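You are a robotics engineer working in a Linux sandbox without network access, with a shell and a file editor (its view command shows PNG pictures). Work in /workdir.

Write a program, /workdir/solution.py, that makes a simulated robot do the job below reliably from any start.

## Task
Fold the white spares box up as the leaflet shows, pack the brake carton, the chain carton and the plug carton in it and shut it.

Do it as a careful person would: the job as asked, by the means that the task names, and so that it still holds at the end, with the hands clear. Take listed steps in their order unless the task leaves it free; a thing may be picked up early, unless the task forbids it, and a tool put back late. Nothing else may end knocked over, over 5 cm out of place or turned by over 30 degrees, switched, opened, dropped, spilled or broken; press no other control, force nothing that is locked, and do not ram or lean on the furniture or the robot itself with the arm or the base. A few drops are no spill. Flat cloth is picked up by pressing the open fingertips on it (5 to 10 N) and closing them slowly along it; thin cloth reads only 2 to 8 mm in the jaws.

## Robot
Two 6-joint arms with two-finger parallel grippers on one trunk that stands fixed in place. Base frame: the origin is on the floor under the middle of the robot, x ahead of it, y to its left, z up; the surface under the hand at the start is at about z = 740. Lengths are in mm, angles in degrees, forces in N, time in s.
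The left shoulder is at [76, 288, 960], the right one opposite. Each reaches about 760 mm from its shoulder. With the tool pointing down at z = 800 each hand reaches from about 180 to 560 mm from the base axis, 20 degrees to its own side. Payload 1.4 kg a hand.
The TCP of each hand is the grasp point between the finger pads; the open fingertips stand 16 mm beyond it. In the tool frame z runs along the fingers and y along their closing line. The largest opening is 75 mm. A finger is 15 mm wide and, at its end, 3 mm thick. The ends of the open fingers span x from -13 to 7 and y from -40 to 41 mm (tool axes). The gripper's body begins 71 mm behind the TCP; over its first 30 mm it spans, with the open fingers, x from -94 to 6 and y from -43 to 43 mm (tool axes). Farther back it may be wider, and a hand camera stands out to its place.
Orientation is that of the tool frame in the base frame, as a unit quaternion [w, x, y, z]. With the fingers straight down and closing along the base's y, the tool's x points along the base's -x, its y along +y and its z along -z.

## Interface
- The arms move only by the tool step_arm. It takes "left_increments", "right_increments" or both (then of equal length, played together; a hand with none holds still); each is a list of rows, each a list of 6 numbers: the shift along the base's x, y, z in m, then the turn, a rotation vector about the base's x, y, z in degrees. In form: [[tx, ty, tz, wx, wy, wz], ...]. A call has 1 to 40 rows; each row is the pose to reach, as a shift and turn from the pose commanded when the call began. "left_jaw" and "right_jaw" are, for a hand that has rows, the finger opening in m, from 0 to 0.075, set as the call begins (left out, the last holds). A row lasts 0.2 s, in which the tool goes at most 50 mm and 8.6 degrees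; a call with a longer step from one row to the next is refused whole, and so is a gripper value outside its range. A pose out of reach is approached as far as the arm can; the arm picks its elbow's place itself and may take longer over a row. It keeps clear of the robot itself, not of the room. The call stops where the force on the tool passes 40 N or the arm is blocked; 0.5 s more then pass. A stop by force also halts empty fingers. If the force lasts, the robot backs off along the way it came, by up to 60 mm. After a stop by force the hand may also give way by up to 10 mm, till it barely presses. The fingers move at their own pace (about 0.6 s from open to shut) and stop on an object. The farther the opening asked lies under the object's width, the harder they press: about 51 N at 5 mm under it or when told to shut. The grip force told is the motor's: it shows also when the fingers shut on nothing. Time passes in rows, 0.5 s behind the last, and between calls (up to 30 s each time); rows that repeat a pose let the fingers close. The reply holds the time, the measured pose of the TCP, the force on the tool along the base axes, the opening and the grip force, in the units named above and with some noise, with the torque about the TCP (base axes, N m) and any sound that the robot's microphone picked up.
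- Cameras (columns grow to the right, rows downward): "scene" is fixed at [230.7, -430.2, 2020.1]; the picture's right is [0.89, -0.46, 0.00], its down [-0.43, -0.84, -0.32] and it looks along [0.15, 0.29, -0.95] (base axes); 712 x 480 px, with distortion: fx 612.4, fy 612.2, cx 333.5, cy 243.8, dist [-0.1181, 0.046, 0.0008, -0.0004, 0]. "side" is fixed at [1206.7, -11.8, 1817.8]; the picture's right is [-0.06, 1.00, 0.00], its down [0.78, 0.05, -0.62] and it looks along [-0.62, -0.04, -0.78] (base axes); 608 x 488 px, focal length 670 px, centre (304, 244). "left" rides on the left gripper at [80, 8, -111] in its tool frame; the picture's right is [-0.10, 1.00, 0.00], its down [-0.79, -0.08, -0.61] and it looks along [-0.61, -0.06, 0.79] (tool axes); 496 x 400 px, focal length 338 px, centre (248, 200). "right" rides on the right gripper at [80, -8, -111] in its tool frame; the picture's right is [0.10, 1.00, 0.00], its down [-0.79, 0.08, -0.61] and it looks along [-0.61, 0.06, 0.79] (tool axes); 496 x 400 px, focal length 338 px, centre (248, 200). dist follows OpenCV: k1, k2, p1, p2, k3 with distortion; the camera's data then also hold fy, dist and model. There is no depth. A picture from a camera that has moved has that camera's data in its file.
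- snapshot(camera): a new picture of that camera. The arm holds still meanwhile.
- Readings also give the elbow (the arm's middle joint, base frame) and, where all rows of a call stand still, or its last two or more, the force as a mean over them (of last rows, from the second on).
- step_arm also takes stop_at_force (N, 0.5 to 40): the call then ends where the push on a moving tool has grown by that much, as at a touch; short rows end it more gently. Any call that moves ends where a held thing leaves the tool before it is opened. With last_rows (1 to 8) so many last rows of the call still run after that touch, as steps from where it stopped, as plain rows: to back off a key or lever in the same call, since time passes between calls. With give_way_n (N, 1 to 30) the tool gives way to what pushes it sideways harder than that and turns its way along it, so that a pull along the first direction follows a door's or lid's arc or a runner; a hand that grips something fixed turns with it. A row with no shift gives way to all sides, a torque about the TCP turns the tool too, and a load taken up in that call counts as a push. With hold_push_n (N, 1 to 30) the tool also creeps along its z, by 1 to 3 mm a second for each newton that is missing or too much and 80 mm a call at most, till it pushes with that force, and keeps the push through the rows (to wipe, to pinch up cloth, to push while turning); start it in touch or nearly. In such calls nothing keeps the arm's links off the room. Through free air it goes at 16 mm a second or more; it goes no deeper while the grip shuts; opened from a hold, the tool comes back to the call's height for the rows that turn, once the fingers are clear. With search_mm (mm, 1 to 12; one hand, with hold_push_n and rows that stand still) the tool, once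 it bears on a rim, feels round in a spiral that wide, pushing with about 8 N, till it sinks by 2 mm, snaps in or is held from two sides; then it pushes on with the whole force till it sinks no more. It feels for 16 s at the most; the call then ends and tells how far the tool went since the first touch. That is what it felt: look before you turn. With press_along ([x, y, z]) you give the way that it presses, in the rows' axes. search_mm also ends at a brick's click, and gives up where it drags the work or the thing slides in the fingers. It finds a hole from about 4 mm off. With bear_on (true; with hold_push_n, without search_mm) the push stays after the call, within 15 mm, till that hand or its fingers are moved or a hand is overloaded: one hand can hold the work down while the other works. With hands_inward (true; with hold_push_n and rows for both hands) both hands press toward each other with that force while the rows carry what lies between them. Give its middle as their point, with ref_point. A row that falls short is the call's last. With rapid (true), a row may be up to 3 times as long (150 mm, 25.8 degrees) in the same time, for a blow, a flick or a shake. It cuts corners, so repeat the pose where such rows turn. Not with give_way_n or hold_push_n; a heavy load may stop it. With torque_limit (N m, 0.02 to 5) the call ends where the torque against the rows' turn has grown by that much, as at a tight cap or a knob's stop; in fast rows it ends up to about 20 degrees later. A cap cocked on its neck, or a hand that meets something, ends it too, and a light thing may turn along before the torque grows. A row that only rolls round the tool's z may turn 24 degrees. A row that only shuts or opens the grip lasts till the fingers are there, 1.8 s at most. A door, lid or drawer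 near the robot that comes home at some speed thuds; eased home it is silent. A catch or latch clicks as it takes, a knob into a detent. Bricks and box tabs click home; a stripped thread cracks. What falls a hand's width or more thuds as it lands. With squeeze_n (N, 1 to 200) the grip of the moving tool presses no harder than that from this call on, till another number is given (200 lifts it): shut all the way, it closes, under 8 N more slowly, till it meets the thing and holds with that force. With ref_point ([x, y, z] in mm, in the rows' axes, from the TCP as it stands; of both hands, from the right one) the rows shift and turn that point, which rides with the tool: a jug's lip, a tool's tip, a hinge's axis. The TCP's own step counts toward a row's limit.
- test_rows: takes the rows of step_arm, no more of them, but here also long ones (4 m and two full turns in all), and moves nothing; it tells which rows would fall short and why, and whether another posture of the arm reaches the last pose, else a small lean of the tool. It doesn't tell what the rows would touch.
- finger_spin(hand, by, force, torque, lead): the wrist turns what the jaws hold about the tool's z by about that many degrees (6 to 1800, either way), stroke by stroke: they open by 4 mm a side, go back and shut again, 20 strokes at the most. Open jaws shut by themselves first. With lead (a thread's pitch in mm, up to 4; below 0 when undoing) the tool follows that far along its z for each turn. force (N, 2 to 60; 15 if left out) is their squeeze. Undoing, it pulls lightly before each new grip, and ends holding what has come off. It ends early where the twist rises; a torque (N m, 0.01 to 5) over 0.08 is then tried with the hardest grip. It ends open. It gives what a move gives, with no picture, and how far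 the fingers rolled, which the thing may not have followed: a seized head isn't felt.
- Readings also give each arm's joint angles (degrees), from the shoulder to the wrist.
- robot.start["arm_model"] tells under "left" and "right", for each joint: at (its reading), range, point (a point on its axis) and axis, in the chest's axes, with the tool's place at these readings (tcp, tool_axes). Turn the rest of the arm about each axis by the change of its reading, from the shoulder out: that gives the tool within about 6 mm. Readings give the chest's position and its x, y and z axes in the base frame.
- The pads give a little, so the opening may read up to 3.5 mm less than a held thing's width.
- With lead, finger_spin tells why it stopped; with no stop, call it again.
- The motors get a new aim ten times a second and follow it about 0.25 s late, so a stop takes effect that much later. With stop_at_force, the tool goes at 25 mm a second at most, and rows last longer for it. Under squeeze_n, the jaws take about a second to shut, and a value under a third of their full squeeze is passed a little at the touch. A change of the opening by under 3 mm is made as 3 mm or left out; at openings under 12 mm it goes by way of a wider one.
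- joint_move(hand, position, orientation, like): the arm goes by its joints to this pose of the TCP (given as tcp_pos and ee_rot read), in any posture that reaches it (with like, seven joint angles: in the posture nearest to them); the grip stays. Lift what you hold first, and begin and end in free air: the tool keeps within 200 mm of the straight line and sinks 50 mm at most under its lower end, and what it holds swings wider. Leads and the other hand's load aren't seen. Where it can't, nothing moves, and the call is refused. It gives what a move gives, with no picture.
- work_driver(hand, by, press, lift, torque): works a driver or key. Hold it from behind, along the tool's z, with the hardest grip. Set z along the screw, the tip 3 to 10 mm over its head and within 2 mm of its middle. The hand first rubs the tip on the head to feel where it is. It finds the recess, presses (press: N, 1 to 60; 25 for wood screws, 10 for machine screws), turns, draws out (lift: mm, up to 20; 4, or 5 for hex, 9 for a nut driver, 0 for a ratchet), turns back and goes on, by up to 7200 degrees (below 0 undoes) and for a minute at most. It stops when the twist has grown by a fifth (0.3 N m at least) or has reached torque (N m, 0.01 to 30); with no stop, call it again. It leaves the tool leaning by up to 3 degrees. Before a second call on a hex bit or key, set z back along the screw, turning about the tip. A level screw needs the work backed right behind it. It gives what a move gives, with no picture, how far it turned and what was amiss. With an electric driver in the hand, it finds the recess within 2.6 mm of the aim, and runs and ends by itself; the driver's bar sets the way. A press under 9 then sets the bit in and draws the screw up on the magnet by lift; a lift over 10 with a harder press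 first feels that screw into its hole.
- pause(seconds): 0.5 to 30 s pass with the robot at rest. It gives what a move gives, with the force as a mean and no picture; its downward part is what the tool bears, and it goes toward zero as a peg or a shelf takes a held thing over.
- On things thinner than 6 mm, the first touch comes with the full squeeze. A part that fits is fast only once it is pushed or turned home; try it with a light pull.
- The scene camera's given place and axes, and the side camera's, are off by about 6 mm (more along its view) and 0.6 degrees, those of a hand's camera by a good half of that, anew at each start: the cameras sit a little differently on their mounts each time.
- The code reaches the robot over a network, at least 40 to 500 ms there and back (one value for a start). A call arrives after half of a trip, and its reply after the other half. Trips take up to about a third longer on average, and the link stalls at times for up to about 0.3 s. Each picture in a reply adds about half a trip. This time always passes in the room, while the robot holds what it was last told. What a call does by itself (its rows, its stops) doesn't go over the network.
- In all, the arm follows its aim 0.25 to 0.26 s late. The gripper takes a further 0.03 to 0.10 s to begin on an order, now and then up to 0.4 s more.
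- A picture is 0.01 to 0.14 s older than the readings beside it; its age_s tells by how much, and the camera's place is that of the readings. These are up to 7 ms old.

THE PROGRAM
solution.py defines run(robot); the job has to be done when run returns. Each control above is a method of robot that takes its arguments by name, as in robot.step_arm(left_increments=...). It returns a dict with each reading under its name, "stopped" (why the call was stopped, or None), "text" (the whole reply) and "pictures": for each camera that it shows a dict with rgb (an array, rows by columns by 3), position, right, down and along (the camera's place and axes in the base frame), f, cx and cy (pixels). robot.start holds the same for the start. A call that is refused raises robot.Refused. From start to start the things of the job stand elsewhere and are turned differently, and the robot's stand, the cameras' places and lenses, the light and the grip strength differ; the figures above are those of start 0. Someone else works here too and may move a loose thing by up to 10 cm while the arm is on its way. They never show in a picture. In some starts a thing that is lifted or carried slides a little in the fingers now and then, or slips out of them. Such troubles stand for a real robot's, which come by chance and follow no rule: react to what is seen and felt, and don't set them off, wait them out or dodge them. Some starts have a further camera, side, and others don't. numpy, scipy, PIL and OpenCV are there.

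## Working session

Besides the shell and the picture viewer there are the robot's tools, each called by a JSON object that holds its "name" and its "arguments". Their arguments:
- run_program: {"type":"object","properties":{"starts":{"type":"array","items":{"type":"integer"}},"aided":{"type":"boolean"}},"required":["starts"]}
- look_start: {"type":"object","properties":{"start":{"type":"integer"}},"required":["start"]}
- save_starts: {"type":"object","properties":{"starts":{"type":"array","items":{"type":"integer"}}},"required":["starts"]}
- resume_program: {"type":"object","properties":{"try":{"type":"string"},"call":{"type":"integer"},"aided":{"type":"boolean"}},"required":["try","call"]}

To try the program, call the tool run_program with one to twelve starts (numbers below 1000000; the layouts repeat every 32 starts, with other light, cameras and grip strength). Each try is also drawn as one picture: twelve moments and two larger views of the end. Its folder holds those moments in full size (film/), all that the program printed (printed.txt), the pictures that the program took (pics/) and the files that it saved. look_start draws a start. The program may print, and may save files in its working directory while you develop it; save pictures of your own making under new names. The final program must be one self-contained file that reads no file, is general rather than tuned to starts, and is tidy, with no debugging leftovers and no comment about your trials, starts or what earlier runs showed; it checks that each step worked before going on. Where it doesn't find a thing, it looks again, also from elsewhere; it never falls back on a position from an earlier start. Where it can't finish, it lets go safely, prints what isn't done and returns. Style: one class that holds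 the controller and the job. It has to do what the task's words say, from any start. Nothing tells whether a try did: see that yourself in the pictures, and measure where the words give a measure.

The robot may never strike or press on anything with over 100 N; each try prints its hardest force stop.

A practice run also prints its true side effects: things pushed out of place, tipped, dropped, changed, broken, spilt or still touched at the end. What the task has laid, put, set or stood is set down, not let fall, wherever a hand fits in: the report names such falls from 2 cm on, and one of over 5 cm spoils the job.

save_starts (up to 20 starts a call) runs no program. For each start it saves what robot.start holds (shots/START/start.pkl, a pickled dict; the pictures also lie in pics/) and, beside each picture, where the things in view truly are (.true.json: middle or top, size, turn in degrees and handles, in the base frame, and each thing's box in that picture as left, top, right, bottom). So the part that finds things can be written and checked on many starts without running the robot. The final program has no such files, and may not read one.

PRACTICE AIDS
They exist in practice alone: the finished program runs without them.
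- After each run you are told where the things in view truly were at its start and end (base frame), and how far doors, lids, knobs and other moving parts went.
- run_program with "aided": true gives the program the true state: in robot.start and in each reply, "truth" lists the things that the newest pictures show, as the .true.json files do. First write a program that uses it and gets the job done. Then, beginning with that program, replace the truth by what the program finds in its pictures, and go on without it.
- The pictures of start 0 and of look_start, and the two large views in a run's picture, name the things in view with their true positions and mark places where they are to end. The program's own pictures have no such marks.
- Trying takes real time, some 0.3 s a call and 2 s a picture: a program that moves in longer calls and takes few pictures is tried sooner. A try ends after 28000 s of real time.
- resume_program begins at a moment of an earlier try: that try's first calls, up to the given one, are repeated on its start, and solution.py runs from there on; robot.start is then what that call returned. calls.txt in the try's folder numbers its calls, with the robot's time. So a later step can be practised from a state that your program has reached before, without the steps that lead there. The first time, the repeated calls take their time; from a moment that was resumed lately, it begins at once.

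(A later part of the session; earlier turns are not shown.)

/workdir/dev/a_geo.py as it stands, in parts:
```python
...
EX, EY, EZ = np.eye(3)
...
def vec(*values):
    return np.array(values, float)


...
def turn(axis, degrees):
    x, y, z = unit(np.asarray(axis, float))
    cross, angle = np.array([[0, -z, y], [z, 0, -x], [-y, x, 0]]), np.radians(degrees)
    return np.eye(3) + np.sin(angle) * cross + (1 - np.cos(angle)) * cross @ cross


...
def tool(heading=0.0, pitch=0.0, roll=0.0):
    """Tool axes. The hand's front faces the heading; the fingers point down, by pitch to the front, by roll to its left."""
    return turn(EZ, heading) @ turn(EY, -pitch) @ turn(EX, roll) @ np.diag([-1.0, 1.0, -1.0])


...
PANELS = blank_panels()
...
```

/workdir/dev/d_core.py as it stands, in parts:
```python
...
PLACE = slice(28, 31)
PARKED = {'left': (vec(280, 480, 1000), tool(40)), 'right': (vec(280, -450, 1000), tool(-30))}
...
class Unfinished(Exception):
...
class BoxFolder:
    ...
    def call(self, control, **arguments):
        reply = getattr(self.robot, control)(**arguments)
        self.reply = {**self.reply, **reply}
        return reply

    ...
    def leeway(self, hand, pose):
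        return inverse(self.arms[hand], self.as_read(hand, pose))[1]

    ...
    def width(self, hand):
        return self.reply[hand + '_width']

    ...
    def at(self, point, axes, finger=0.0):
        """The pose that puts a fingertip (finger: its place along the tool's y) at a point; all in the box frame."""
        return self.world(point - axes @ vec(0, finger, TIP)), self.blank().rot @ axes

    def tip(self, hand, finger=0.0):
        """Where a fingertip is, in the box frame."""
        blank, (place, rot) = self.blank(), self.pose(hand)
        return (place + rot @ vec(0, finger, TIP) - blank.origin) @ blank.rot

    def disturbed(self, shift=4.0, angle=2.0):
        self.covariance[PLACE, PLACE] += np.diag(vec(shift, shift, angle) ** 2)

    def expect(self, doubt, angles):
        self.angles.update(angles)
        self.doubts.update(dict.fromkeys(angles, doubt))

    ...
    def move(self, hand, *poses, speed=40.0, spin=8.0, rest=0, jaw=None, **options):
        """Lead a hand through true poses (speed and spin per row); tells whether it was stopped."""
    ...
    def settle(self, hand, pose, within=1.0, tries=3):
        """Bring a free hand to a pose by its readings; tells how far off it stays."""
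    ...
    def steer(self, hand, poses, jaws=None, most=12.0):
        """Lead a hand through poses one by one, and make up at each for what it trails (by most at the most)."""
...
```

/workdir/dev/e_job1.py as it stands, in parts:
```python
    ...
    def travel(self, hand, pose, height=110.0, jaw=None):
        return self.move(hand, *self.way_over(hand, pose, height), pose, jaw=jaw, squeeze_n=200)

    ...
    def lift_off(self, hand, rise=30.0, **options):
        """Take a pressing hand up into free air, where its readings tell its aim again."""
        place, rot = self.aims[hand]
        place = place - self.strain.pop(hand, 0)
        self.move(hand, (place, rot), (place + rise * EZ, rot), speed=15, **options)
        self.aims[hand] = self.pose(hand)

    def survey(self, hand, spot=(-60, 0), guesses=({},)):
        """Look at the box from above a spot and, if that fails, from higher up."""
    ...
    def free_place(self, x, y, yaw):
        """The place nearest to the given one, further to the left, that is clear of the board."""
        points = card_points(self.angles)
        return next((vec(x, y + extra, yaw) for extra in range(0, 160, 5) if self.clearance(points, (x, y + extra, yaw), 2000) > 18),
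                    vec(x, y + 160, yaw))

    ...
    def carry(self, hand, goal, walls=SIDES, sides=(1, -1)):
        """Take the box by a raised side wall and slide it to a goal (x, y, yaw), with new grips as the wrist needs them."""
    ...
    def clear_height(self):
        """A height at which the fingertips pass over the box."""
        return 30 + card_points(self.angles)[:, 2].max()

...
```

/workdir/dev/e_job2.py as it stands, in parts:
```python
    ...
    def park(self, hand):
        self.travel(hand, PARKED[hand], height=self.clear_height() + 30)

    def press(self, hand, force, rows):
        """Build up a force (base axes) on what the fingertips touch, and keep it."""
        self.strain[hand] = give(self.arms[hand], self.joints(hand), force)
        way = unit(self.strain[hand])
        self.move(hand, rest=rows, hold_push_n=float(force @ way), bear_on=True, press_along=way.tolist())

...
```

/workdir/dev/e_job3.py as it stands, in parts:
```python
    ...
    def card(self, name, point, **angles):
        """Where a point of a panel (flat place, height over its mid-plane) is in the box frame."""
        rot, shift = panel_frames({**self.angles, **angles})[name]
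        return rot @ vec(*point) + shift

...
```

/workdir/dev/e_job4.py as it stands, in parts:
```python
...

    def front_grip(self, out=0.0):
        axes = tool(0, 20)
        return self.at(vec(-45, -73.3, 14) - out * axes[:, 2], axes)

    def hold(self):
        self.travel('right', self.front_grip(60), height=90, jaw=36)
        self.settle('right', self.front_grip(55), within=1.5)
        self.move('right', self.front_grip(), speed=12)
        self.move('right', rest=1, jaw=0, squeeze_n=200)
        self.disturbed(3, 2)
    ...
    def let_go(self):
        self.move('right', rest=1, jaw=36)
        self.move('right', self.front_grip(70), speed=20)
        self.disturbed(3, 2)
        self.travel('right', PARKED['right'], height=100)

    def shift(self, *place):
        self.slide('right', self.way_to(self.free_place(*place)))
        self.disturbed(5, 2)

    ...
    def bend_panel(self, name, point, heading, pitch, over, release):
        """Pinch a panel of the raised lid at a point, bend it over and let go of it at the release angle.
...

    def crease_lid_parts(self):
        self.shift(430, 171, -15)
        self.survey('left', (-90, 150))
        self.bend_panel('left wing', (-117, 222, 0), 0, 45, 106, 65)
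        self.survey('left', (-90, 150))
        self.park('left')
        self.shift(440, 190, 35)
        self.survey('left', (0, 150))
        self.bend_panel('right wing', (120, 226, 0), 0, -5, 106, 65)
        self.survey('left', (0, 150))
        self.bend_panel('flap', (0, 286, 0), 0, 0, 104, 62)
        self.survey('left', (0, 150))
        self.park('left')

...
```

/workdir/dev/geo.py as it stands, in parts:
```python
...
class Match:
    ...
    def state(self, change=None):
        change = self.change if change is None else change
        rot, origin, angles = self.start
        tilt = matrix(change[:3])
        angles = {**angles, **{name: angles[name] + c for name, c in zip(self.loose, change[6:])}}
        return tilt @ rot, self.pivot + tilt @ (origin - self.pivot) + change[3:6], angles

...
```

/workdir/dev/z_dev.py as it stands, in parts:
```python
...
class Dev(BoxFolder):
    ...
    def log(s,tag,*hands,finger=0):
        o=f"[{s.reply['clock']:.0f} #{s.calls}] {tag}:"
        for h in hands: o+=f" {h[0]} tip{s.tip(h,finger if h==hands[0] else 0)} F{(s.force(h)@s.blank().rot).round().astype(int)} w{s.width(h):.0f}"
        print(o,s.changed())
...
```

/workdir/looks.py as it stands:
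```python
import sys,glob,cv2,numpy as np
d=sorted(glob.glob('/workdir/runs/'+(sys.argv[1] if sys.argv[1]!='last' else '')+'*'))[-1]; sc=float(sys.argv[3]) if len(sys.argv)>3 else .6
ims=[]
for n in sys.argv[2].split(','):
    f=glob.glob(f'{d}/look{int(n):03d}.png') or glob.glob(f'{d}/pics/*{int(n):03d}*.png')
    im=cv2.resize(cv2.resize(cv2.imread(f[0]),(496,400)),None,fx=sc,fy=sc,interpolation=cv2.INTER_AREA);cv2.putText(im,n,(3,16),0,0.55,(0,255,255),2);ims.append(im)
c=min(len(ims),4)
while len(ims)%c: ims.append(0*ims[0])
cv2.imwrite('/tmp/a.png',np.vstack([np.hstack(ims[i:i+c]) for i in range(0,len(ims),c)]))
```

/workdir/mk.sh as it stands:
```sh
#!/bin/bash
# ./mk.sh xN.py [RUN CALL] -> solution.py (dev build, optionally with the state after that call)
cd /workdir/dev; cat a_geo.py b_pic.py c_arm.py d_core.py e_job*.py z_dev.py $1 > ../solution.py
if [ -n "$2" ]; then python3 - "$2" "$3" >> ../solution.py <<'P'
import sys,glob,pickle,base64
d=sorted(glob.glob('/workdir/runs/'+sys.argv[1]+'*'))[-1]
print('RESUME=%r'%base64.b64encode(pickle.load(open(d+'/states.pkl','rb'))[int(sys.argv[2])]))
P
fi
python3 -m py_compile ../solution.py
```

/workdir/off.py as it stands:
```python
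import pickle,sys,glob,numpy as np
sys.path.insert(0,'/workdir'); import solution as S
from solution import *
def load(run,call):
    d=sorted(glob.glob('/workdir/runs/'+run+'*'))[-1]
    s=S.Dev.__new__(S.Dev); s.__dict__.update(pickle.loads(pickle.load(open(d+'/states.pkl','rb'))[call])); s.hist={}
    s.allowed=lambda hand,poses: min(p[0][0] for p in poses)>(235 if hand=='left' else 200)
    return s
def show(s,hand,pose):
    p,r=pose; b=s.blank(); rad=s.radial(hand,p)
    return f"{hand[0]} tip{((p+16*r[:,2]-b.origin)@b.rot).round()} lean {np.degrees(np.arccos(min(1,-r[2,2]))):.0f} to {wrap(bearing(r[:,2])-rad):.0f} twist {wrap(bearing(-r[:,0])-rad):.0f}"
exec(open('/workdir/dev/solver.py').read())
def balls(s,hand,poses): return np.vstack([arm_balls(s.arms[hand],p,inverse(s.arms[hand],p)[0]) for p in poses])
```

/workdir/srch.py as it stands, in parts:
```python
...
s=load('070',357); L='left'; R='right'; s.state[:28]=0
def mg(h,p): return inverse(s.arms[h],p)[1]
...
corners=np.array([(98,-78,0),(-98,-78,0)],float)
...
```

```bash
cd /workdir
head -22 runs/073_start4/printed.txt | cut -c1-170; python3 looks.py 073 426,457,472,474 0.62
```

```text
[598 #364] held: r tip[-44.2 -73.   17.1] F[0 1 3] w9 iw=99
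[600 #367] carried [430. 171. -15.]: r tip[-43.6 -72.6  18.8] F[0 2 1] w8  box(429, 166, -14, 0)
   #369 look l 100/0.89 moved[-0.8  2.5 -0.5] 
[608 #372] left wing held: l tip[-116.6  196.5   80.7] F[0 1 0] w2  box(430, 166, -15, 0)
[620 #374] over: l tip[-85.6 182.2 101.5] F[0 0 0] w2 lw=105 box(431, 167, -15, 0)
[625 #377] bent: lw=60 box(431, 166, -15, 0)
   #379 look l 119/0.93 moved[ 0.6  0.1 -0. ] 
[635 #383] carried [440. 190.  35.]: r tip[-40.2 -74.6  19.9] F[-7 -2  1] w8 bw=34 box(442, 185, 36, 1)
   #385 look l 116/0.81 moved[2.1 1.6 0. ] 
[645 #390] right wing held: l tip[118.4 201.   81.3] F[5 2 1] w2  box(442, 186, 36, 1)
[655 #392] over: l tip[ 84.6 188.1 104.6] F[ 2  0 -2] w2 lid=-2 rw=104 box(441, 186, 36, 0)
[660 #395] bent: bw=35 rw=60 box(441, 187, 36, 0)
   #397 look l 119/0.82 moved[-0.4  1.8 -0.1] 
[670 #401] flap held: l tip[ -0.4 254.1 115.8] F[-1 -1  0] w2 bw=34 box(441, 186, 36, 0)
   #403 left hand SHORT: row 1 (row 1: joint 4 at its end (1 is at the shoulder); short by 5.0 mm and 1.0 degrees)
[682 #404] over: l tip[ -2.5 224.  115.7] F[-1  2  2] w2 bw=30 lid=2 flap=104 box(442, 185, 36, 0)
[687 #407] bent: bw=32 lid=-0 flap=60 box(442, 187, 36, 0)
   #409 look l 104/0.80 moved[ 0.3 -2.  -0.1] 
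[698 #413] stage 1: iw=98 box(442, 186, 36, 0)
[706 #418] pinched: l tip[94.5  1.  23.8] F[ 5 -4  4] w2 rs=92 rbe=88 box(439, 186, 36, 0)
[715 #422] carried [378.9 242.5 -49.6]: l tip[91.2  0.1 26.4] F[1 0 4] w2  box(376, 241, -49, 0)
[718 #425] let go: 
```

View /tmp/a.png

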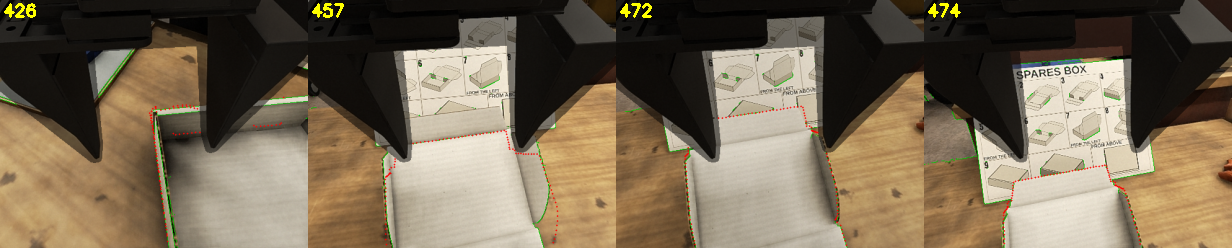

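```bash
cd /workdir
cat > /tmp/v.py <<'E'
exec(open('/workdir/srch.py').read())
s.angles.update({'left wing':90,'right wing':90,'flap':60})
def push(back,lid,sl,lean,X,head,pitch,off=0):
    return s.at(s.card('lid',(X,124.8+sl,-4.5-off),back=back,lid=lid),turn(EX,-lean)@tool(head,pitch))
def notch(X,roll,w,pitch): return s.at(vec(X,-78,33),turn(EX,roll)@tool(0,pitch),-w/2)
def post(X,y,roll,pitch): return s.at(vec(X,y,54),turn(EX,roll)@tool(0,pitch))
res=[]
for x,yaw,pl,pr,XL,XR in itertools.product(range(340,461,20),range(-25,36,10),(0,15),(0,15),(0,30),(-30,0)):
    y=70-(corners@turn(EZ,yaw).T)[:,1].min(); s.state[PLACE]=x,y,yaw
    PL=[push(33,0,135,25,XL,0,pl,25),push(60,0,125,20,XL,0,pl),push(90,0,120,15,XL,0,pl),push(90,22,60,20,XL,0,pl),push(90,58,70,20,XL,0,pl),push(90,70,85,20,XL,0,pl),push(90,88,85,20,XL,0,pl)]
    PR=[notch(XR,0,9,pr)]*4+[notch(XR,45,26,pr),post(XR,-64,8,pr),post(XR,-72,8,pr)]
    ml=[round(mg(L,p)) for p in PL]; mr=[round(mg(R,p)) for p in PR]
    if min(ml+mr)<5: continue
    g=[round(gap(balls(s,L,[a]),balls(s,R,[b]))) for a,b in zip(PL,PR)]
    res.append((min(min(ml+mr),min(g)/1.2+12,25),x,round(y),yaw,pl,pr,XL,XR,ml,mr[3:],g[2:],round(min(p[0][0] for p in PL))))
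res.sort(reverse=True); [print('%.0f'%r[0],r[1:]) for r in res[:12]]
E
python3 /tmp/v.py
```

```text
25 (440, 156, 5, 15, 15, 30, -30, [43, 39, 38, 43, 43, 43, 42], [27, 42, 36, 39], [67, 50, 101, 22, 21], 444)
25 (440, 156, -5, 15, 15, 30, -30, [30, 30, 33, 48, 49, 48, 46], [28, 34, 39, 42], [65, 47, 101, 19, 21], 465)
25 (420, 171, 15, 15, 15, 30, -30, [32, 34, 40, 30, 31, 32, 31], [26, 51, 33, 36], [71, 54, 101, 22, 21], 380)
25 (420, 171, 15, 0, 15, 0, -30, [34, 27, 26, 40, 41, 43, 41], [26, 51, 33, 36], [65, 52, 95, 17, 20], 355)
25 (420, 156, 5, 15, 15, 30, -30, [45, 40, 40, 37, 37, 37, 36], [35, 37, 43, 45], [67, 50, 101, 21, 21], 424)
25 (420, 156, -5, 15, 15, 30, -30, [33, 32, 35, 44, 42, 42, 40], [35, 29, 44, 45], [65, 47, 101, 19, 21], 445)
25 (400, 171, 15, 15, 15, 30, -30, [28, 30, 35, 25, 26, 27, 25], [34, 45, 40, 43], [70, 53, 101, 22, 21], 360)
25 (400, 171, 15, 0, 15, 30, -30, [33, 26, 25, 41, 44, 45, 44], [34, 45, 40, 43], [75, 63, 102, 34, 36], 363)
25 (400, 171, 15, 0, 15, 0, -30, [35, 28, 28, 35, 36, 37, 35], [34, 45, 40, 43], [65, 51, 95, 17, 20], 335)
25 (400, 156, 5, 15, 15, 30, -30, [41, 40, 41, 31, 31, 32, 30], [40, 32, 47, 48], [67, 49, 101, 21, 21], 404)
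25 (380, 182, 25, 0, 15, 30, -30, [28, 32, 30, 30, 32, 34, 32], [32, 50, 37, 39], [79, 66, 102, 34, 36], 300)
25 (380, 171, 15, 0, 15, 30, 0, [34, 27, 27, 37, 38, 39, 38], [27, 49, 34, 37], [65, 51, 95, 17, 20], 343)
```

```bash
cd /workdir; python3 - <<'E'
t=open('dev/e_job4.py').read()
i=t.index("    def crease_lid_parts(")
new='''    def crease_wing(self, name):
        place, point, pitch = ((430, 171, -15), (-117, 222, 0), 45) if name == 'left wing' else ((440, 190, 35), (120, 226, 0), -5)
        self.shift(*place)
        self.survey('left', (min(point[0] + 30, 0), 150))
        self.bend_panel(name, point, 0, pitch, 106, 65)
        self.survey('left', (min(point[0] + 30, 0), 150))
        self.park('left')

    def square_wing(self, name):
        sign = PANELS[name][2][0]
        self.carry('left', self.free_place(345, 270, -95), ['left side'])
        self.survey('left', (0, -10))
        self.bend_panel(name, (sign * 116, 205, 0), 90 + 90 * sign, 90, 160, 95)
        self.expect(6, {'lid': self.angles['lid'], 'flap': self.angles['flap']})
        self.disturbed(15, 5)
        self.survey('left', (0, -10))

    def crease_flap(self):
        self.shift(440, 190, 35)
        self.survey('left', (0, 150))
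        self.bend_panel('flap', (0, 286, 0), 0, 0, 102, 62)
        self.survey('left', (0, 150))
        self.park('left')
'''
t=t[:i]+new
t=t.replace('''    def front_grip(self, out=0.0):
        axes = tool(0, 20)
        return self.at(vec(-45, -73.3, 14) - out * axes[:, 2], axes)

    def hold(self):
        self.travel('right', self.front_grip(60), height=90, jaw=36)
        self.settle('right', self.front_grip(55), within=1.5)
        self.move('right', self.front_grip(), speed=12)
''','''    def front_grip(self, out=0.0):
        axes = tool(0, 20)
        return self.at(vec(-45, -73.3, 14) - out * axes[:, 2], axes)

    def hold(self, out=0.0):
        self.travel('right', self.front_grip(60), height=90, jaw=36)
        self.settle('right', self.front_grip(55), within=1.5)
        self.move('right', self.front_grip(out), speed=12)
''')
open('dev/e_job4.py','w').write(t)
open('dev/e_job6.py','w').write('''
    # ------------------------------------------------------------ shutting the lid

    def behind_lid(self, lid, reach):
        """The left hand with its shut fingertips on the lid's back, reach from its crease; the back wall stands upright."""
        return self.at(self.card('lid', (20, 124.8 + reach, -3.5), back=90, lid=lid), turn(EX, -20) @ tool(0, 5))

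    def raise_lid(self):
        """Lead the lid by its far edge till the back wall stands against the ears."""
        def behind_edge(back, lid, off=0.0, rise=0.0):
            axes = turn(EX, -25) @ tool(0, 5)
            return self.at(self.card('lid', (20, 268, 0), back=back, lid=lid) + axes @ vec(0, 10 + off, 22 - rise), axes)

        back, lid = self.angles['back'], self.angles['lid']
        self.travel('left', behind_edge(back, lid, 40, 30), height=self.clear_height(), jaw=0)
        self.move('left', behind_edge(back, lid, 25), *(behind_edge(angle, lid) for angle in np.linspace(back, 90, 8)), speed=15)
        self.log('lid up', 'left')

    def shut_lid(self):
        """The left hand pushes the lid down. The right one backs the front wall, and then tucks the flap in behind it."""
        def backing(roll, jaw, out=0.0):
            axes = turn(EX, roll) @ tool(0, 20)
            return self.at(vec(-39, -78, 32) - out * axes[:, 2], axes, -jaw / 2)

        def tucking(y, z):
            return self.at(vec(-30, y, z), turn(EX, 8) @ tool(0, 20))

        def both(steps):
            for lid, reach, pose, jaw in steps:
                self.steer('left', [self.behind_lid(lid, reach)], most=20)
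                self.steer('right', [pose], [jaw], most=20)

        self.hold(18)
        self.raise_lid()
        both([(lid, reach, self.front_grip(18), 0) for lid, reach in ((8, 105), (16, 75), (24, 55))])
        both([(lid, 55, backing(roll, jaw), jaw) for lid, roll, jaw in ((25, 8, 18), (26, 25, 26), (32, 45, 26), (45, 45, 26), (58, 45, 26))])
        self.move('right', backing(45, 26, 45), speed=10)
        self.move('right', tucking(-112, 64), jaw=0)
        both([(62, 75, tucking(-105, 63), 0), (66, 88, tucking(-88, 63), 0), (66, 90, tucking(-74, 62), 0), (66, 90, tucking(-64, 61), 0),
              (71, 90, tucking(-63, 57), 0), (76, 90, tucking(-66, 57), 0), (81, 90, tucking(-80, 60), 0)])
        self.move('right', tucking(-130, 100))
        self.steer('left', [self.behind_lid(lid, 110) for lid in (86, 91)])
        self.press('left', -10 * EZ, 8)
        self.call('pause', seconds=5)
        self.log('pressed', 'left')
        self.lift_off('left', 60)
        self.expect(4, {'back': 90, 'lid': 90, 'flap': 92})
''')
E
cat > dev/x2.py <<'E'
def job(s):
    s.verbose=True
    s.survey('left',(0,150)); s.park('left'); s.shift(400,175,-25); s.let_go()
    for n in ('left wing','right wing'): s.square_wing(n)
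    s.carry('left',s.free_place(400,170,-15),['left side']); s.park('left'); s.hold()
    s.crease_flap(); s.shift(400,165,8); s.let_go(); s.survey('left',(-60,40)); s.park('left'); s.log('READY')
    s.shut_lid(); s.park('left'); s.park('right'); s.call('pause',seconds=10); s.call('snapshot',camera='side'); s.log('end')
E
./mk.sh x2.py 073 395
```

```text
(no output)
```

{"name": "resume_program", "arguments": {"try": "073_start4", "call": 395, "aided": true}}

```text
start 4: the program ran to its end; ended at 917 s after 148 calls; force stops 1, the hardest at 48 N; side effects: none; picture: runs/074_start4/film.png
truly, at the start (base frame, mm): white spares box middle [410.0, 186.0, 741.0], turned -98.0 degrees; brake carton middle [234.0, -101.0, 762.0], turned -72.0 degrees; white spares box inside top [412.0, 186.0, 743.0], turned -98.0 degrees; chain carton middle [316.0, -80.0, 761.0], turned -82.0 degrees; plug carton middle [399.0, -60.0, 763.0], turned -73.0 degrees; spares board middle [311.0, -82.0, 746.0], turned -76.0 degrees; white spares box front wall middle [310.0, 201.0, 741.0], turned to -0.0 degrees (shut 90.0, open 0.0); white spares box right front ear middle [291.0, 82.0, 741.0], turned to -0.0 degrees (shut 90.0, open 0.0); white spares box wall top middle [283.0, 205.0, 741.0], turned to -0.0 degrees (shut 90.0, open 0.0); white spares box inner wall middle [257.0, 208.0, 741.0], turned to -0.0 degrees (shut 90.0, open 0.0); white spares box right side middle [393.0, 67.0, 741.0], turned to 0.0 degrees (shut 90.0, open 0.0); white spares box left front ear middle [326.0, 320.0, 741.0], turned to -0.0 degrees (shut 90.0, open 0.0); white spares box left side middle [427.0, 305.0, 741.0], turned to 0.0 degrees (shut 90.0, open 0.0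); white spares box back wall middle [510.0, 171.0, 741.0], turned to -0.0 degrees (shut 90.0, open 0.0); white spares box right back ear middle [492.0, 52.0, 741.0], turned to 0.0 degrees (shut 90.0, open 0.0); white spares box left back ear middle [527.0, 291.0, 741.0], turned to 0.0 degrees (shut 90.0, open 0.0)
truly, at the end (base frame, mm): white spares box middle [408.0, 105.0, 741.0], turned -2.0 degrees; brake carton middle [234.0, -102.0, 762.0], turned -73.0 degrees; white spares box inside top [408.0, 107.0, 743.0], turned -2.0 degrees; chain carton middle [316.0, -83.0, 761.0], turned -83.0 degrees; plug carton middle [399.0, -63.0, 763.0], turned -74.0 degrees; white spares box left lid wing middle [320.0, 182.0, 848.0], turned to 93.4 degrees (shut 90.0, open 0.0); white spares box lid middle [412.0, 197.0, 849.0], turned to 50.9 degrees (shut 90.0, open 0.0); white spares box lid flap middle [411.0, 163.0, 925.0], turned to 58.3 degrees (shut 90.0, open 0.0); white spares box left back ear middle [342.0, 182.0, 765.0], turned to 88.3 degrees (shut 90.0, open 0.0); white spares box back wall middle [412.0, 197.0, 760.0], turned to 51.2 degrees (shut 90.0, open 0.0); white spares box right lid wing middle [502.0, 175.0, 848.0], turned to 92.5 degrees (shut 90.0, open 0.0); white spares box right back ear middle [481.0, 177.0, 766.0], turned to 86.3 degrees (shut 90.0, open 0.0); white spares box left side middle [312.0, 109.0, 766.0], turned to 91.5 degrees (shut 90.0, open 0.0)
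truly, parts that move: white spares box front wall turns from 90 (shut) to 0 (open) degrees: -0 at the start, -0 to 89.7 on the way, 89.5 at the end; white spares box right front ear turns from 90 (shut) to 0 (open) degrees: -0 at the start, -0 to -0 on the way, -0 at the end; white spares box wall top turns from 90 (shut) to 0 (open) degrees: -0 at the start, -0 to 81.5 on the way, 80.2 at the end; white spares box inner wall turns from 90 (shut) to 0 (open) degrees: -0 at the start, -0 to 99.8 on the way, 98.8 at the end; white spares box right side turns from 90 (shut) to 0 (open) degrees: 0 at the start, 0 to 89 on the way, 89 at the end; white spares box left front ear turns from 90 (shut) to 0 (open) degrees: -0 at the start, -0 to 89.6 on the way, 89.6 at the end; white spares box left side turns from 90 (shut) to 0 (open) degrees: 0 at the start, 0 to 91.6 on the way, 91.5 at the end; white spares box back wall turns from 90 (shut) to 0 (open) degrees: -0 at the start, -0 to 90.6 on the way, 51.2 at the end
l tip[ 19.7  60.4 101.4] F[0 3 4] w0 lid=18
[857 #506] steer: r tip[-51.2 -69.2  31.7] F[-4 -4  3] w9 
[858 #507] steer: l tip[19.9 58.6 98.8] F[-2  3  3] w0 lid=21
[859 #508] steer: r tip[-44.3 -66.7  29.5] F[ 4  3 -2] w19 wt=80 lid=12 box(405, 152, 8, 0)
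[860 #509] steer: l tip[21.  57.1 98.9] F[5 2 0] w0 
[861 #510] steer: r tip[-40.4 -58.7  37.3] F[ 3  1 -2] w26 lid=14 box(408, 154, 6, 0)
[862 #511] steer: l tip[21.7 53.3 98.8] F[1 3 1] w0 lid=17 box(408, 153, 6, 0)
[864 #512] steer: r tip[-40.  -61.1  46.2] F[-1 -2  1] w26 iw=99 lid=19 box(408, 156, 5, 0)
[865 #513] steer: l tip[22.9 42.3 91.6] F[2 3 3] w0 lid=33 box(409, 155, 4, 0)
[865 #514] steer: r tip[-39.7 -61.1  46.7] F[-3 -3 -1] w26 
[867 #515] steer: l tip[22.  32.6 83.6] F[0 4 3] w0 lid=48
[867 #516] steer: r tip[-39.3 -61.6  47.2] F[ 3  0 -4] w26 
[872 #519] steer: l tip[19.1 12.5 86.2] F[-4  2  1] w0 lid=42 box(409, 130, 4, 0)
[873 #520] steer: r tip[ -29.  -109.    62.9] F[-4 -5 -1] w0 flap=65 box(409, 130, 3, 0)
[874 #521] steer: l tip[21.1  2.5 87.6] F[-3  4  4] w0 lid=39 flap=74 box(410, 120, -1, 0)
[875 #522] steer: r tip[-30.7 -94.9  62.3] F[-4 -6  2] w0 lid=37 flap=94 box(409, 119, -1, 0)
[876 #523] steer: l tip[20.6  1.8 88. ] F[-2  7  5] w0 
[877 #524] steer: r tip[-31.8 -81.   61.1] F[-4 -9  1] w0 flap=118 box(407, 117, -2, 0)
[878 #525] steer: l tip[20.   1.1 88.6] F[-3  8  8] w0 lid=36
[879 #526] steer: r tip[-32.2 -74.7  61.3] F[ -6 -15   3] w0 bw=87 lid=39 flap=140 box(407, 117, -3, 0)
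[880 #527] steer: l tip[18.9 -0.2 87.1] F[ 1 12 20] w0 bw=90 lid=37 flap=147
[881 #528] steer: r tip[-34.3 -77.2  54.7] F[ -8 -19   2] w0 bw=78 rbe=89 lid=53 flap=149
[882 #529] steer: l tip[18.2  6.  78.7] F[ 1 19 31] w0 bw=77 lid=56 flap=146
[883 #530] steer: r tip[-36.8 -84.9  50.8] F[ 2 -8 -2] w0 lid=58 flap=144
   #531 stopped in row 2 (left hand): the force on the tool passed its limit at 48 N (the readings are from after the stop); the
[886 #532] steer: l tip[13.5  4.9 72.2] F[ 0 17 33] w0 bw=81 lid=56 flap=138 box(406, 116, -3, 0)
[887 #533] steer: r tip[ -42.1 -108.8   49.2] F[ 3  2 -5] w0 bw=84 lid=54 box(408, 110, -3, 0)
[889 #535] steer: l tip[ 17.  -28.   59.2] F[-5  4  4] w0 bw=90 rbe=90 lid=79 flap=69 box(410, 106, -2, 0)
[890 #536] steer: l tip[ 17.1 -30.9  54. ] F[-5  8 10] w0 lid=85 flap=43 box(410, 106, -3, 0)
[898 #538] pressed: l tip[ 17.1 -30.9  52.4] F[ 0  7 16] w0 lid=86 flap=33 box(410, 105, -3, 0)
[917 #543] end: bw=51 rbe=86 lbe=88 lid=51 flap=58 box(408, 105, -2, 0)
```

```bash
cd /workdir; grep -v steer runs/074_start4/printed.txt | cut -c1-150 | head -52; grep steer runs/074_start4/printed.txt | head -5 | cut -c1-130
```

```text
   #397 look l 115/0.81 moved[-0.3  1.6 -0.1] 
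[671 #400] carried [400. 175. -25.]: r tip[-45.6 -75.8  21.9] F[-1  0  1] w8  box(397, 168, -24, 0)
[685 #410] pinched: l tip[-94.6   1.7  25.7] F[0 0 1] w2 iw=98 ls=92 bw=34 lbe=88 box(402, 165, -24, 0)
[693 #413] carried [345. 270. -95.]: l tip[-91.1   1.   25.5] F[0 1 4] w2  box(341, 257, -94, 0)
[696 #416] let go:  box(341, 256, -94, 0)
   #417 look l 88/0.73 moved[ -6.9 -10.9   1.6] ls=84±3(92) lw=58±3(60)
   #419 look l 93/0.83 moved[1.2 0.3 0. ] ls=88±3(92)
[706 #425] left wing held: l tip[-103.4  175.    90.9] F[ 1 -4 -1] w2 lw=56 box(342, 248, -92, 1)
[717 #428] over: l tip[-71.1 178.5  76. ] F[-2 -3  3] w2 bw=32 lid=3 lw=159 flap=-1 box(341, 251, -91, 2)
[722 #431] bent: bw=31 lid=-1 lw=94 box(339, 251, -91, 0)
   #433 look l 124/0.73 moved[-0.9 -3.2  1.6] 
   #435 look l 117/0.85 moved[-0.4 -0.1 -0.1] 
[732 #439] right wing held: l tip[100.3 176.   84.8] F[0 1 1] w2 rw=61 box(339, 249, -90, 0)
[743 #442] over: l tip[ 69.9 182.   73.5] F[ 0 -1  0] w2 lid=1 rw=158 box(338, 250, -92, 2)
[748 #445] bent: lid=-1 rw=93 box(342, 248, -92, 0)
   #447 look l 110/0.81 moved[ 3.1 -1.5 -0.8] 
[757 #452] pinched: l tip[-96.5   0.7  24.9] F[0 0 4] w2  box(342, 246, -92, 0)
[766 #456] carried [400. 170. -15.]: l tip[-93.  -0.  27.] F[-1  0  4] w2  box(405, 164, -14, 1)
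[769 #459] let go:  box(405, 164, -14, 0)
   #460 look l 72/0.67 moved[ 2.7 -0.9 -0.2] 
[782 #467] held: r tip[-44.6 -72.3  14.7] F[0 4 1] w9 iw=99
[786 #469] carried [440. 190.  35.]: r tip[-45.  -74.   17.5] F[-9 -2  1] w8  box(440, 185, 36, 1)
   #471 look l 114/0.77 moved[ 0.8  2.4 -0.2] 
[796 #474] flap held: l tip[ -1.9 257.6 109.8] F[1 2 0] w2  box(441, 186, 35, 1)
[808 #477] over: l tip[  0.9 228.6 114.9] F[-4  1  1] w2 lid=2 flap=101 box(444, 186, 35, 1)
[813 #480] bent: lid=-0 flap=58 box(442, 187, 35, 1)
   #482 look l 128/0.87 moved[ 1.9 -0.1 -0.8] 
[821 #486] carried [400. 165.   8.]: r tip[-45.6 -72.8  20.1] F[2 2 1] w8  box(401, 160, 9, 0)
   #491 look l 163/0.74 moved[1.  2.3 0.8] 
[834 #492] READY: iw=98
[843 #498] held: r tip[-50.7 -74.3  32.5] F[-1  1  2] w9 iw=100 box(401, 161, 9, 0)
[850 #500] lid up: l tip[ 21.9  84.3 165.1] F[ 2  1 -2] w0 bw=84 rbe=89 lbe=89 lid=6
   #531 stopped in row 2 (left hand): the force on the tool passed its limit at 48 N (the readings are from after the stop); the
[898 #538] pressed: l tip[ 17.1 -30.9  52.4] F[ 0  7 16] w0 lid=86 flap=33 box(410, 105, -3, 0)
[917 #543] end: bw=51 rbe=86 lbe=88 lid=51 flap=58 box(408, 105, -2, 0)
[851 #501] steer: l tip[ 19.8  65.  156.9] F[0 1 3] w0 bw=90
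[852 #502] steer: r tip[-50.8 -69.8  32.3] F[-4 -4  2] w9 
[854 #503] steer: l tip[ 21.5  61.8 123. ] F[0 2 2] w0 rbe=90 lid=12
[855 #504] steer: r tip[-51.3 -69.   31.7] F[-5 -6  4] w9 
[856 #505] steer: l tip[ 19.7  60.4 101.4] F[0 3 4] w0 lid=18
```

```bash
cd /workdir
cat > /tmp/v.py <<'E'
from off import *
for c in (492,500,505,507,513,515,516,517,518,519,521):
    s=load('074',c); b=s.T['white spares box']; t=vec(*b['centre'][:2],b['yaw'])
    print(c,'true-est',(t-s.state[PLACE]).round(1),'lid',s.ang['lid'],s.ang['bw'],'L',s.tip('left').round(),'R',s.tip('right',s.width('right')/2).round(),s.width('right'))
E
python3 /tmp/v.py
```

```text
492 true-est [ 0.  -7.3  0.2] lid -0.6 31.0 L [-70. 330. 243.] R [-200. -575.  242.] 35.6
500 true-est [ 0.  -6.3  0.2] lid 6.5 83.7 L [ 22.  84. 165.] R [-51. -70.  33.] 8.8
505 true-est [ 0.  -6.3  0.2] lid 18.3 90.5 L [ 20.  60. 101.] R [-51. -69.  32.] 8.8
507 true-est [ 0.  -6.3  0.2] lid 20.9 90.5 L [20. 59. 99.] R [-51. -69.  32.] 8.8
513 true-est [  8.  -12.3  -4.8] lid 33.0 90.6 L [23. 42. 92.] R [-40. -61.  46.] 26.0
515 true-est [  8.  -12.3  -4.8] lid 47.5 90.5 L [22. 33. 84.] R [-40. -61.  47.] 26.0
516 true-est [  8.  -12.3  -4.8] lid 47.6 90.5 L [22. 33. 83.] R [-39. -62.  47.] 26.0
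517 true-est [  7.  -16.3  -4.8] lid 45.9 90.5 L [21. 31. 84.] R [-53. -91.  78.] 25.6
518 true-est [  7.  -17.3  -4.8] lid 45.7 90.5 L [21. 30. 84.] R [ -28. -113.   67.] 0.0
519 true-est [  8.  -37.3  -4.8] lid 42.1 90.5 L [19. 12. 86.] R [ -29. -113.   67.] 0.0
521 true-est [  9.  -47.3  -9.8] lid 39.0 90.5 L [21.  2. 88.] R [ -32. -110.   62.] 0.0
```

```bash
cd /workdir; python3 - <<'E'
t=open('dev/e_job4.py').read()
i=t.index("    def front_grip("); j=t.index("    def shift(")
new='''    def front_grip(self, out=0.0, roll=0.0, jaw=9.0):
        """The right hand with its outer fingertip on the front wall, rolled outward about it, or drawn out from there."""
        axes = turn(EX, roll) @ tool(0, 20)
        return self.at(self.grip - out * axes[:, 2], axes, -jaw / 2)

    def hold(self, x=-45, z=14):
        self.grip = vec(x, -77.8, z)
        self.travel('right', self.front_grip(75 - z), height=90, jaw=36)
        self.settle('right', self.front_grip(70 - z), within=1.5)
        self.move('right', self.front_grip(), speed=12)
        self.move('right', rest=1, jaw=0, squeeze_n=200)
        self.disturbed(3, 2)
        self.log('held', 'right')
        if not 5 < self.width('right') < 13:
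            raise Unfinished('the front wall is not in the hand')

    def let_go(self):
        self.move('right', rest=1, jaw=36)
        self.move('right', self.front_grip(70), speed=20)
        self.disturbed(3, 2)
        self.travel('right', PARKED['right'], height=100)

'''
open('dev/e_job4.py','w').write(t[:i]+new+t[j:])
t=open('dev/e_job6.py').read()
t=t.replace("self.card('lid', (20, 124.8 + reach, -3.5), back=90, lid=lid), turn(EX, -20) @ tool(0, 5))","self.card('lid', (-10, 124.8 + reach, -1.5), back=90, lid=lid), turn(EX, -28) @ tool(0, 5))").replace("(20, 268, 0)","(-10, 268, 0)")
i=t.index("        def backing(")
t=t[:i]+'''        def tucking(y, z):
            return self.at(vec(-20, y, z), turn(EX, 12) @ tool(0, 20))

        def both(steps):
            for lid, reach, pose, jaw in steps:
                self.steer('left', [self.behind_lid(lid, reach)], most=15)
                self.steer('right', [pose], [jaw], most=15)

        self.hold(-15, 32)
        self.raise_lid()
        both([(lid, reach, self.front_grip(), 0) for lid, reach in ((8, 105), (16, 75), (25, 55))])
        both([(lid, reach, self.front_grip(0, roll, jaw), jaw) for lid, reach, roll, jaw in
              ((26, 55, 8, 18), (28, 55, 25, 26), (34, 55, 45, 26), (47, 55, 60, 26), (58, 60, 60, 26), (63, 80, 60, 26), (67, 100, 60, 26))])
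        self.move('right', self.front_grip(50, 60, 26), speed=10)
        self.move('right', tucking(-112, 64), jaw=0)
        both([(69, 100, tucking(-100, 60), 0), (70, 100, tucking(-84, 59), 0), (71, 100, tucking(-72, 58), 0), (72, 100, tucking(-64, 57), 0),
              (76, 100, tucking(-65, 57), 0), (81, 100, tucking(-78, 59), 0)])
        self.move('right', tucking(-130, 100))
        self.steer('left', [self.behind_lid(lid, 105) for lid in (86, 90)])
        self.press('left', -10 * EZ, 8)
        self.call('pause', seconds=5)
        self.log('pressed', 'left')
        self.lift_off('left', 60)
        self.expect(4, {'back': 90, 'lid': 90, 'flap': 92})
'''
open('dev/e_job6.py','w').write(t)
E
cat > dev/x2.py <<'E'
def job(s):
    s.verbose=True
    s.shut_lid(); s.park('left'); s.park('right'); s.call('pause',seconds=10); s.call('snapshot',camera='side'); s.log('end')
E
./mk.sh x2.py 074 492; cat > /tmp/v.py <<'E'
from off import *
s=load('074',492); s.grip=vec(-15,-77.8,32)
for r in (0,45,60): print(r,round(s.leeway('right',s.front_grip(0,r,26))),round(s.leeway('right',s.front_grip(50,r,26))))
print([round(s.leeway('left',s.behind_lid(*a))) for a in ((8,105),(25,55),(67,100),(90,105))])
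E
python3 /tmp/v.py
```

```text
0 45 43
45 32 24
60 25 16
[35, 33, 34, 33]
```

{"name": "resume_program", "arguments": {"try": "074_start4", "call": 492, "aided": true}}

```text
start 4: the program ran to its end; ended at 919 s after 52 calls; force stops 0; side effects: none; picture: runs/075_start4/film.png
truly, at the start (base frame, mm): white spares box middle [410.0, 186.0, 741.0], turned -98.0 degrees; brake carton middle [234.0, -101.0, 762.0], turned -72.0 degrees; white spares box inside top [412.0, 186.0, 743.0], turned -98.0 degrees; chain carton middle [316.0, -80.0, 761.0], turned -82.0 degrees; plug carton middle [399.0, -60.0, 763.0], turned -73.0 degrees; spares board middle [311.0, -82.0, 746.0], turned -76.0 degrees; white spares box front wall middle [310.0, 201.0, 741.0], turned to -0.0 degrees (shut 90.0, open 0.0); white spares box right front ear middle [291.0, 82.0, 741.0], turned to -0.0 degrees (shut 90.0, open 0.0); white spares box wall top middle [283.0, 205.0, 741.0], turned to -0.0 degrees (shut 90.0, open 0.0); white spares box inner wall middle [257.0, 208.0, 741.0], turned to -0.0 degrees (shut 90.0, open 0.0); white spares box right side middle [393.0, 67.0, 741.0], turned to 0.0 degrees (shut 90.0, open 0.0); white spares box left front ear middle [326.0, 320.0, 741.0], turned to -0.0 degrees (shut 90.0, open 0.0); white spares box left side middle [427.0, 305.0, 741.0], turned to 0.0 degrees (shut 90.0, open 0.0); white spares box back wall middle [510.0, 171.0, 741.0], turned to -0.0 degrees (shut 90.0, open 0.0); white spares box right back ear middle [492.0, 52.0, 741.0], turned to 0.0 degrees (shut 90.0, open 0.0); white spares box left back ear middle [527.0, 291.0, 741.0], turned to 0.0 degrees (shut 90.0, open 0.0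)
truly, at the end (base frame, mm): white spares box middle [416.0, 107.0, 741.0], turned 12.0 degrees; brake carton middle [234.0, -101.0, 762.0], turned -72.0 degrees; white spares box inside top [415.0, 109.0, 743.0], turned 12.0 degrees; chain carton middle [316.0, -81.0, 761.0], turned -82.0 degrees; plug carton middle [399.0, -60.0, 763.0], turned -73.0 degrees; white spares box lid flap middle [398.0, 190.0, 931.0], turned to 58.5 degrees (shut 90.0, open 0.0); white spares box lid middle [394.0, 209.0, 850.0], turned to 42.5 degrees (shut 90.0, open 0.0); white spares box left lid wing middle [309.0, 172.0, 852.0], turned to 93.4 degrees (shut 90.0, open 0.0); white spares box right lid wing middle [487.0, 210.0, 852.0], turned to 93.0 degrees (shut 90.0, open 0.0); white spares box back wall middle [397.0, 197.0, 760.0], turned to 49.8 degrees (shut 90.0, open 0.0); orange t-shirt middle [603.0, -252.0, 775.0], its own corners (two of the hem, then the upper outer ends) [[598.0, -333.0, 742.0], [580.0, -257.0, 741.0], [701.0, -236.0, 741.0], [530.0, -313.0, 743.0]], the middle of its top edge [656.0, -160.0, 742.0], 17% lying open
truly, parts that move: white spares box front wall turns from 90 (shut) to 0 (open) degrees: -0 at the start, -0 to 89.8 on the way, 89.4 at the end; white spares box right front ear turns from 90 (shut) to 0 (open) degrees: -0 at the start, -0 to -0 on the way, -0 at the end; white spares box wall top turns from 90 (shut) to 0 (open) degrees: -0 at the start, -0 to 92.6 on the way, 92.5 at the end; white spares box inner wall turns from 90 (shut) to 0 (open) degrees: -0 at the start, -0 to 100.2 on the way, 86.6 at the end; white spares box right side turns from 90 (shut) to 0 (open) degrees: 0 at the start, 0 to 89.4 on the way, 89.4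 at the end; white spares box left front ear turns from 90 (shut) to 0 (open) degrees: -0 at the start, -0 to 89.6 on the way, 89.6 at the end; white spares box left side turns from 90 (shut) to 0 (open) degrees: 0 at the start, 0 to 91.6 on the way, 91.5 at the end; white spares box back wall turns from 90 (shut) to 0 (open) degrees: -0 at the start, -0 to 90.6 on the way, 49.8 at the end
5  4] w9 
[856 #505] steer: l tip[-10.3  57.6  99.5] F[-1  3  2] w0 lid=22
[857 #506] steer: r tip[-15.6 -69.4  33. ] F[-6 -7  4] w9 
[858 #507] steer: l tip[-10.2  56.6  99. ] F[0 4 2] w0 lid=23
[858 #508] steer: r tip[-16.6 -65.8  29.4] F[ 6  4 -1] w19 lid=16 box(403, 153, 10, 0)
[859 #509] steer: l tip[-10.   53.6  98.2] F[-1  2  1] w0 lid=19
[861 #510] steer: r tip[-16.2 -59.7  36.3] F[ 6  2 -1] w26  box(402, 154, 10, 0)
[862 #511] steer: l tip[-9.9 49.6 95.5] F[-3  3  3] w0 lid=24 box(403, 154, 10, 0)
[863 #512] steer: r tip[-15.2 -61.6  44.5] F[ 3 -1 -1] w26 lid=29 box(402, 158, 10, 1)
[864 #513] steer: l tip[-8.2 38.8 87.6] F[-1  3  3] w0 lid=44 box(403, 158, 9, 1)
[866 #514] steer: r tip[-11.1 -61.6  54.8] F[ 3 -2 -1] w26 rbe=90 lid=50 box(403, 166, 10, 2)
[867 #515] steer: l tip[-9.3 26.7 82.5] F[-4  3  1] w0 lid=59 box(403, 166, 10, 0)
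[868 #516] steer: r tip[-15.6 -63.8  56.5] F[3 1 0] w26 iw=99 box(403, 165, 10, 0)
[870 #517] steer: l tip[-10.9   7.9  86.2] F[-3  3  0] w0 lid=63 box(403, 163, 10, 0)
[870 #518] steer: r tip[-15.2 -64.9  54.5] F[-3 -2  3] w26 
[872 #519] steer: l tip[-10.1 -13.   90. ] F[-3  4  2] w0 lid=66 flap=57 box(404, 163, 9, 0)
[873 #520] steer: r tip[-14.9 -65.2  54.4] F[-2 -2  3] w26  box(405, 162, 9, 0)
[877 #523] steer: l tip[ -8.9 -15.9  87.7] F[0 1 3] w0 lid=68 box(406, 160, 9, 0)
[878 #524] steer: r tip[ -18.9 -100.8   60.6] F[-4 -3  1] w0 
[879 #525] steer: l tip[ -9.4 -17.4  84.9] F[0 1 2] w0 lid=69 box(405, 160, 9, 0)
[880 #526] steer: r tip[-21.1 -90.9  57.4] F[-4 -7  0] w0 flap=62
[881 #527] steer: l tip[ -9.8 -17.1  83.8] F[2 1 4] w0 lid=70 flap=60
[882 #528] steer: r tip[-22.7 -85.1  52.8] F[-5 -9 -3] w0 flap=70 box(404, 160, 9, 0)
[883 #529] steer: l tip[-10.4 -16.5  83.3] F[-2  3  6] w0 
[884 #530] steer: r tip[-23.6 -69.8  54.7] F[-7 -9 -2] w0 flap=95 box(404, 161, 9, 0)
[885 #531] steer: l tip[-10.8 -18.5  77.7] F[-5  7 14] w0 lid=73 flap=96 box(404, 162, 8, 0)
[886 #532] steer: r tip[-22.6 -67.6  56. ] F[-2 -3  0] w0 
[887 #533] steer: l tip[-11.7 -21.6  74.5] F[ 1 13 28] w0 wt=90 iw=90 box(405, 159, 8, 0)
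[888 #534] steer: r tip[-20.5 -76.8  56.9] F[ 4  4 -2] w0 wt=91 iw=88 box(407, 153, 8, 0)
[890 #536] steer: l tip[-10.4 -40.2  72.1] F[ 0  9 26] w0 fw=89 flap=95 box(409, 139, 8, 0)
[891 #537] steer: l tip[-13.  -39.6  68.8] F[ 0 10 32] w0 wt=92 iw=87
[899 #539] pressed: l tip[ -9.7 -46.1  75.3] F[ 0  7 17] w0  box(410, 134, 8, 0)
[918 #544] end: bw=50 rbe=86 lbe=88 lid=42 flap=58 box(416, 107, 12, 0)
```

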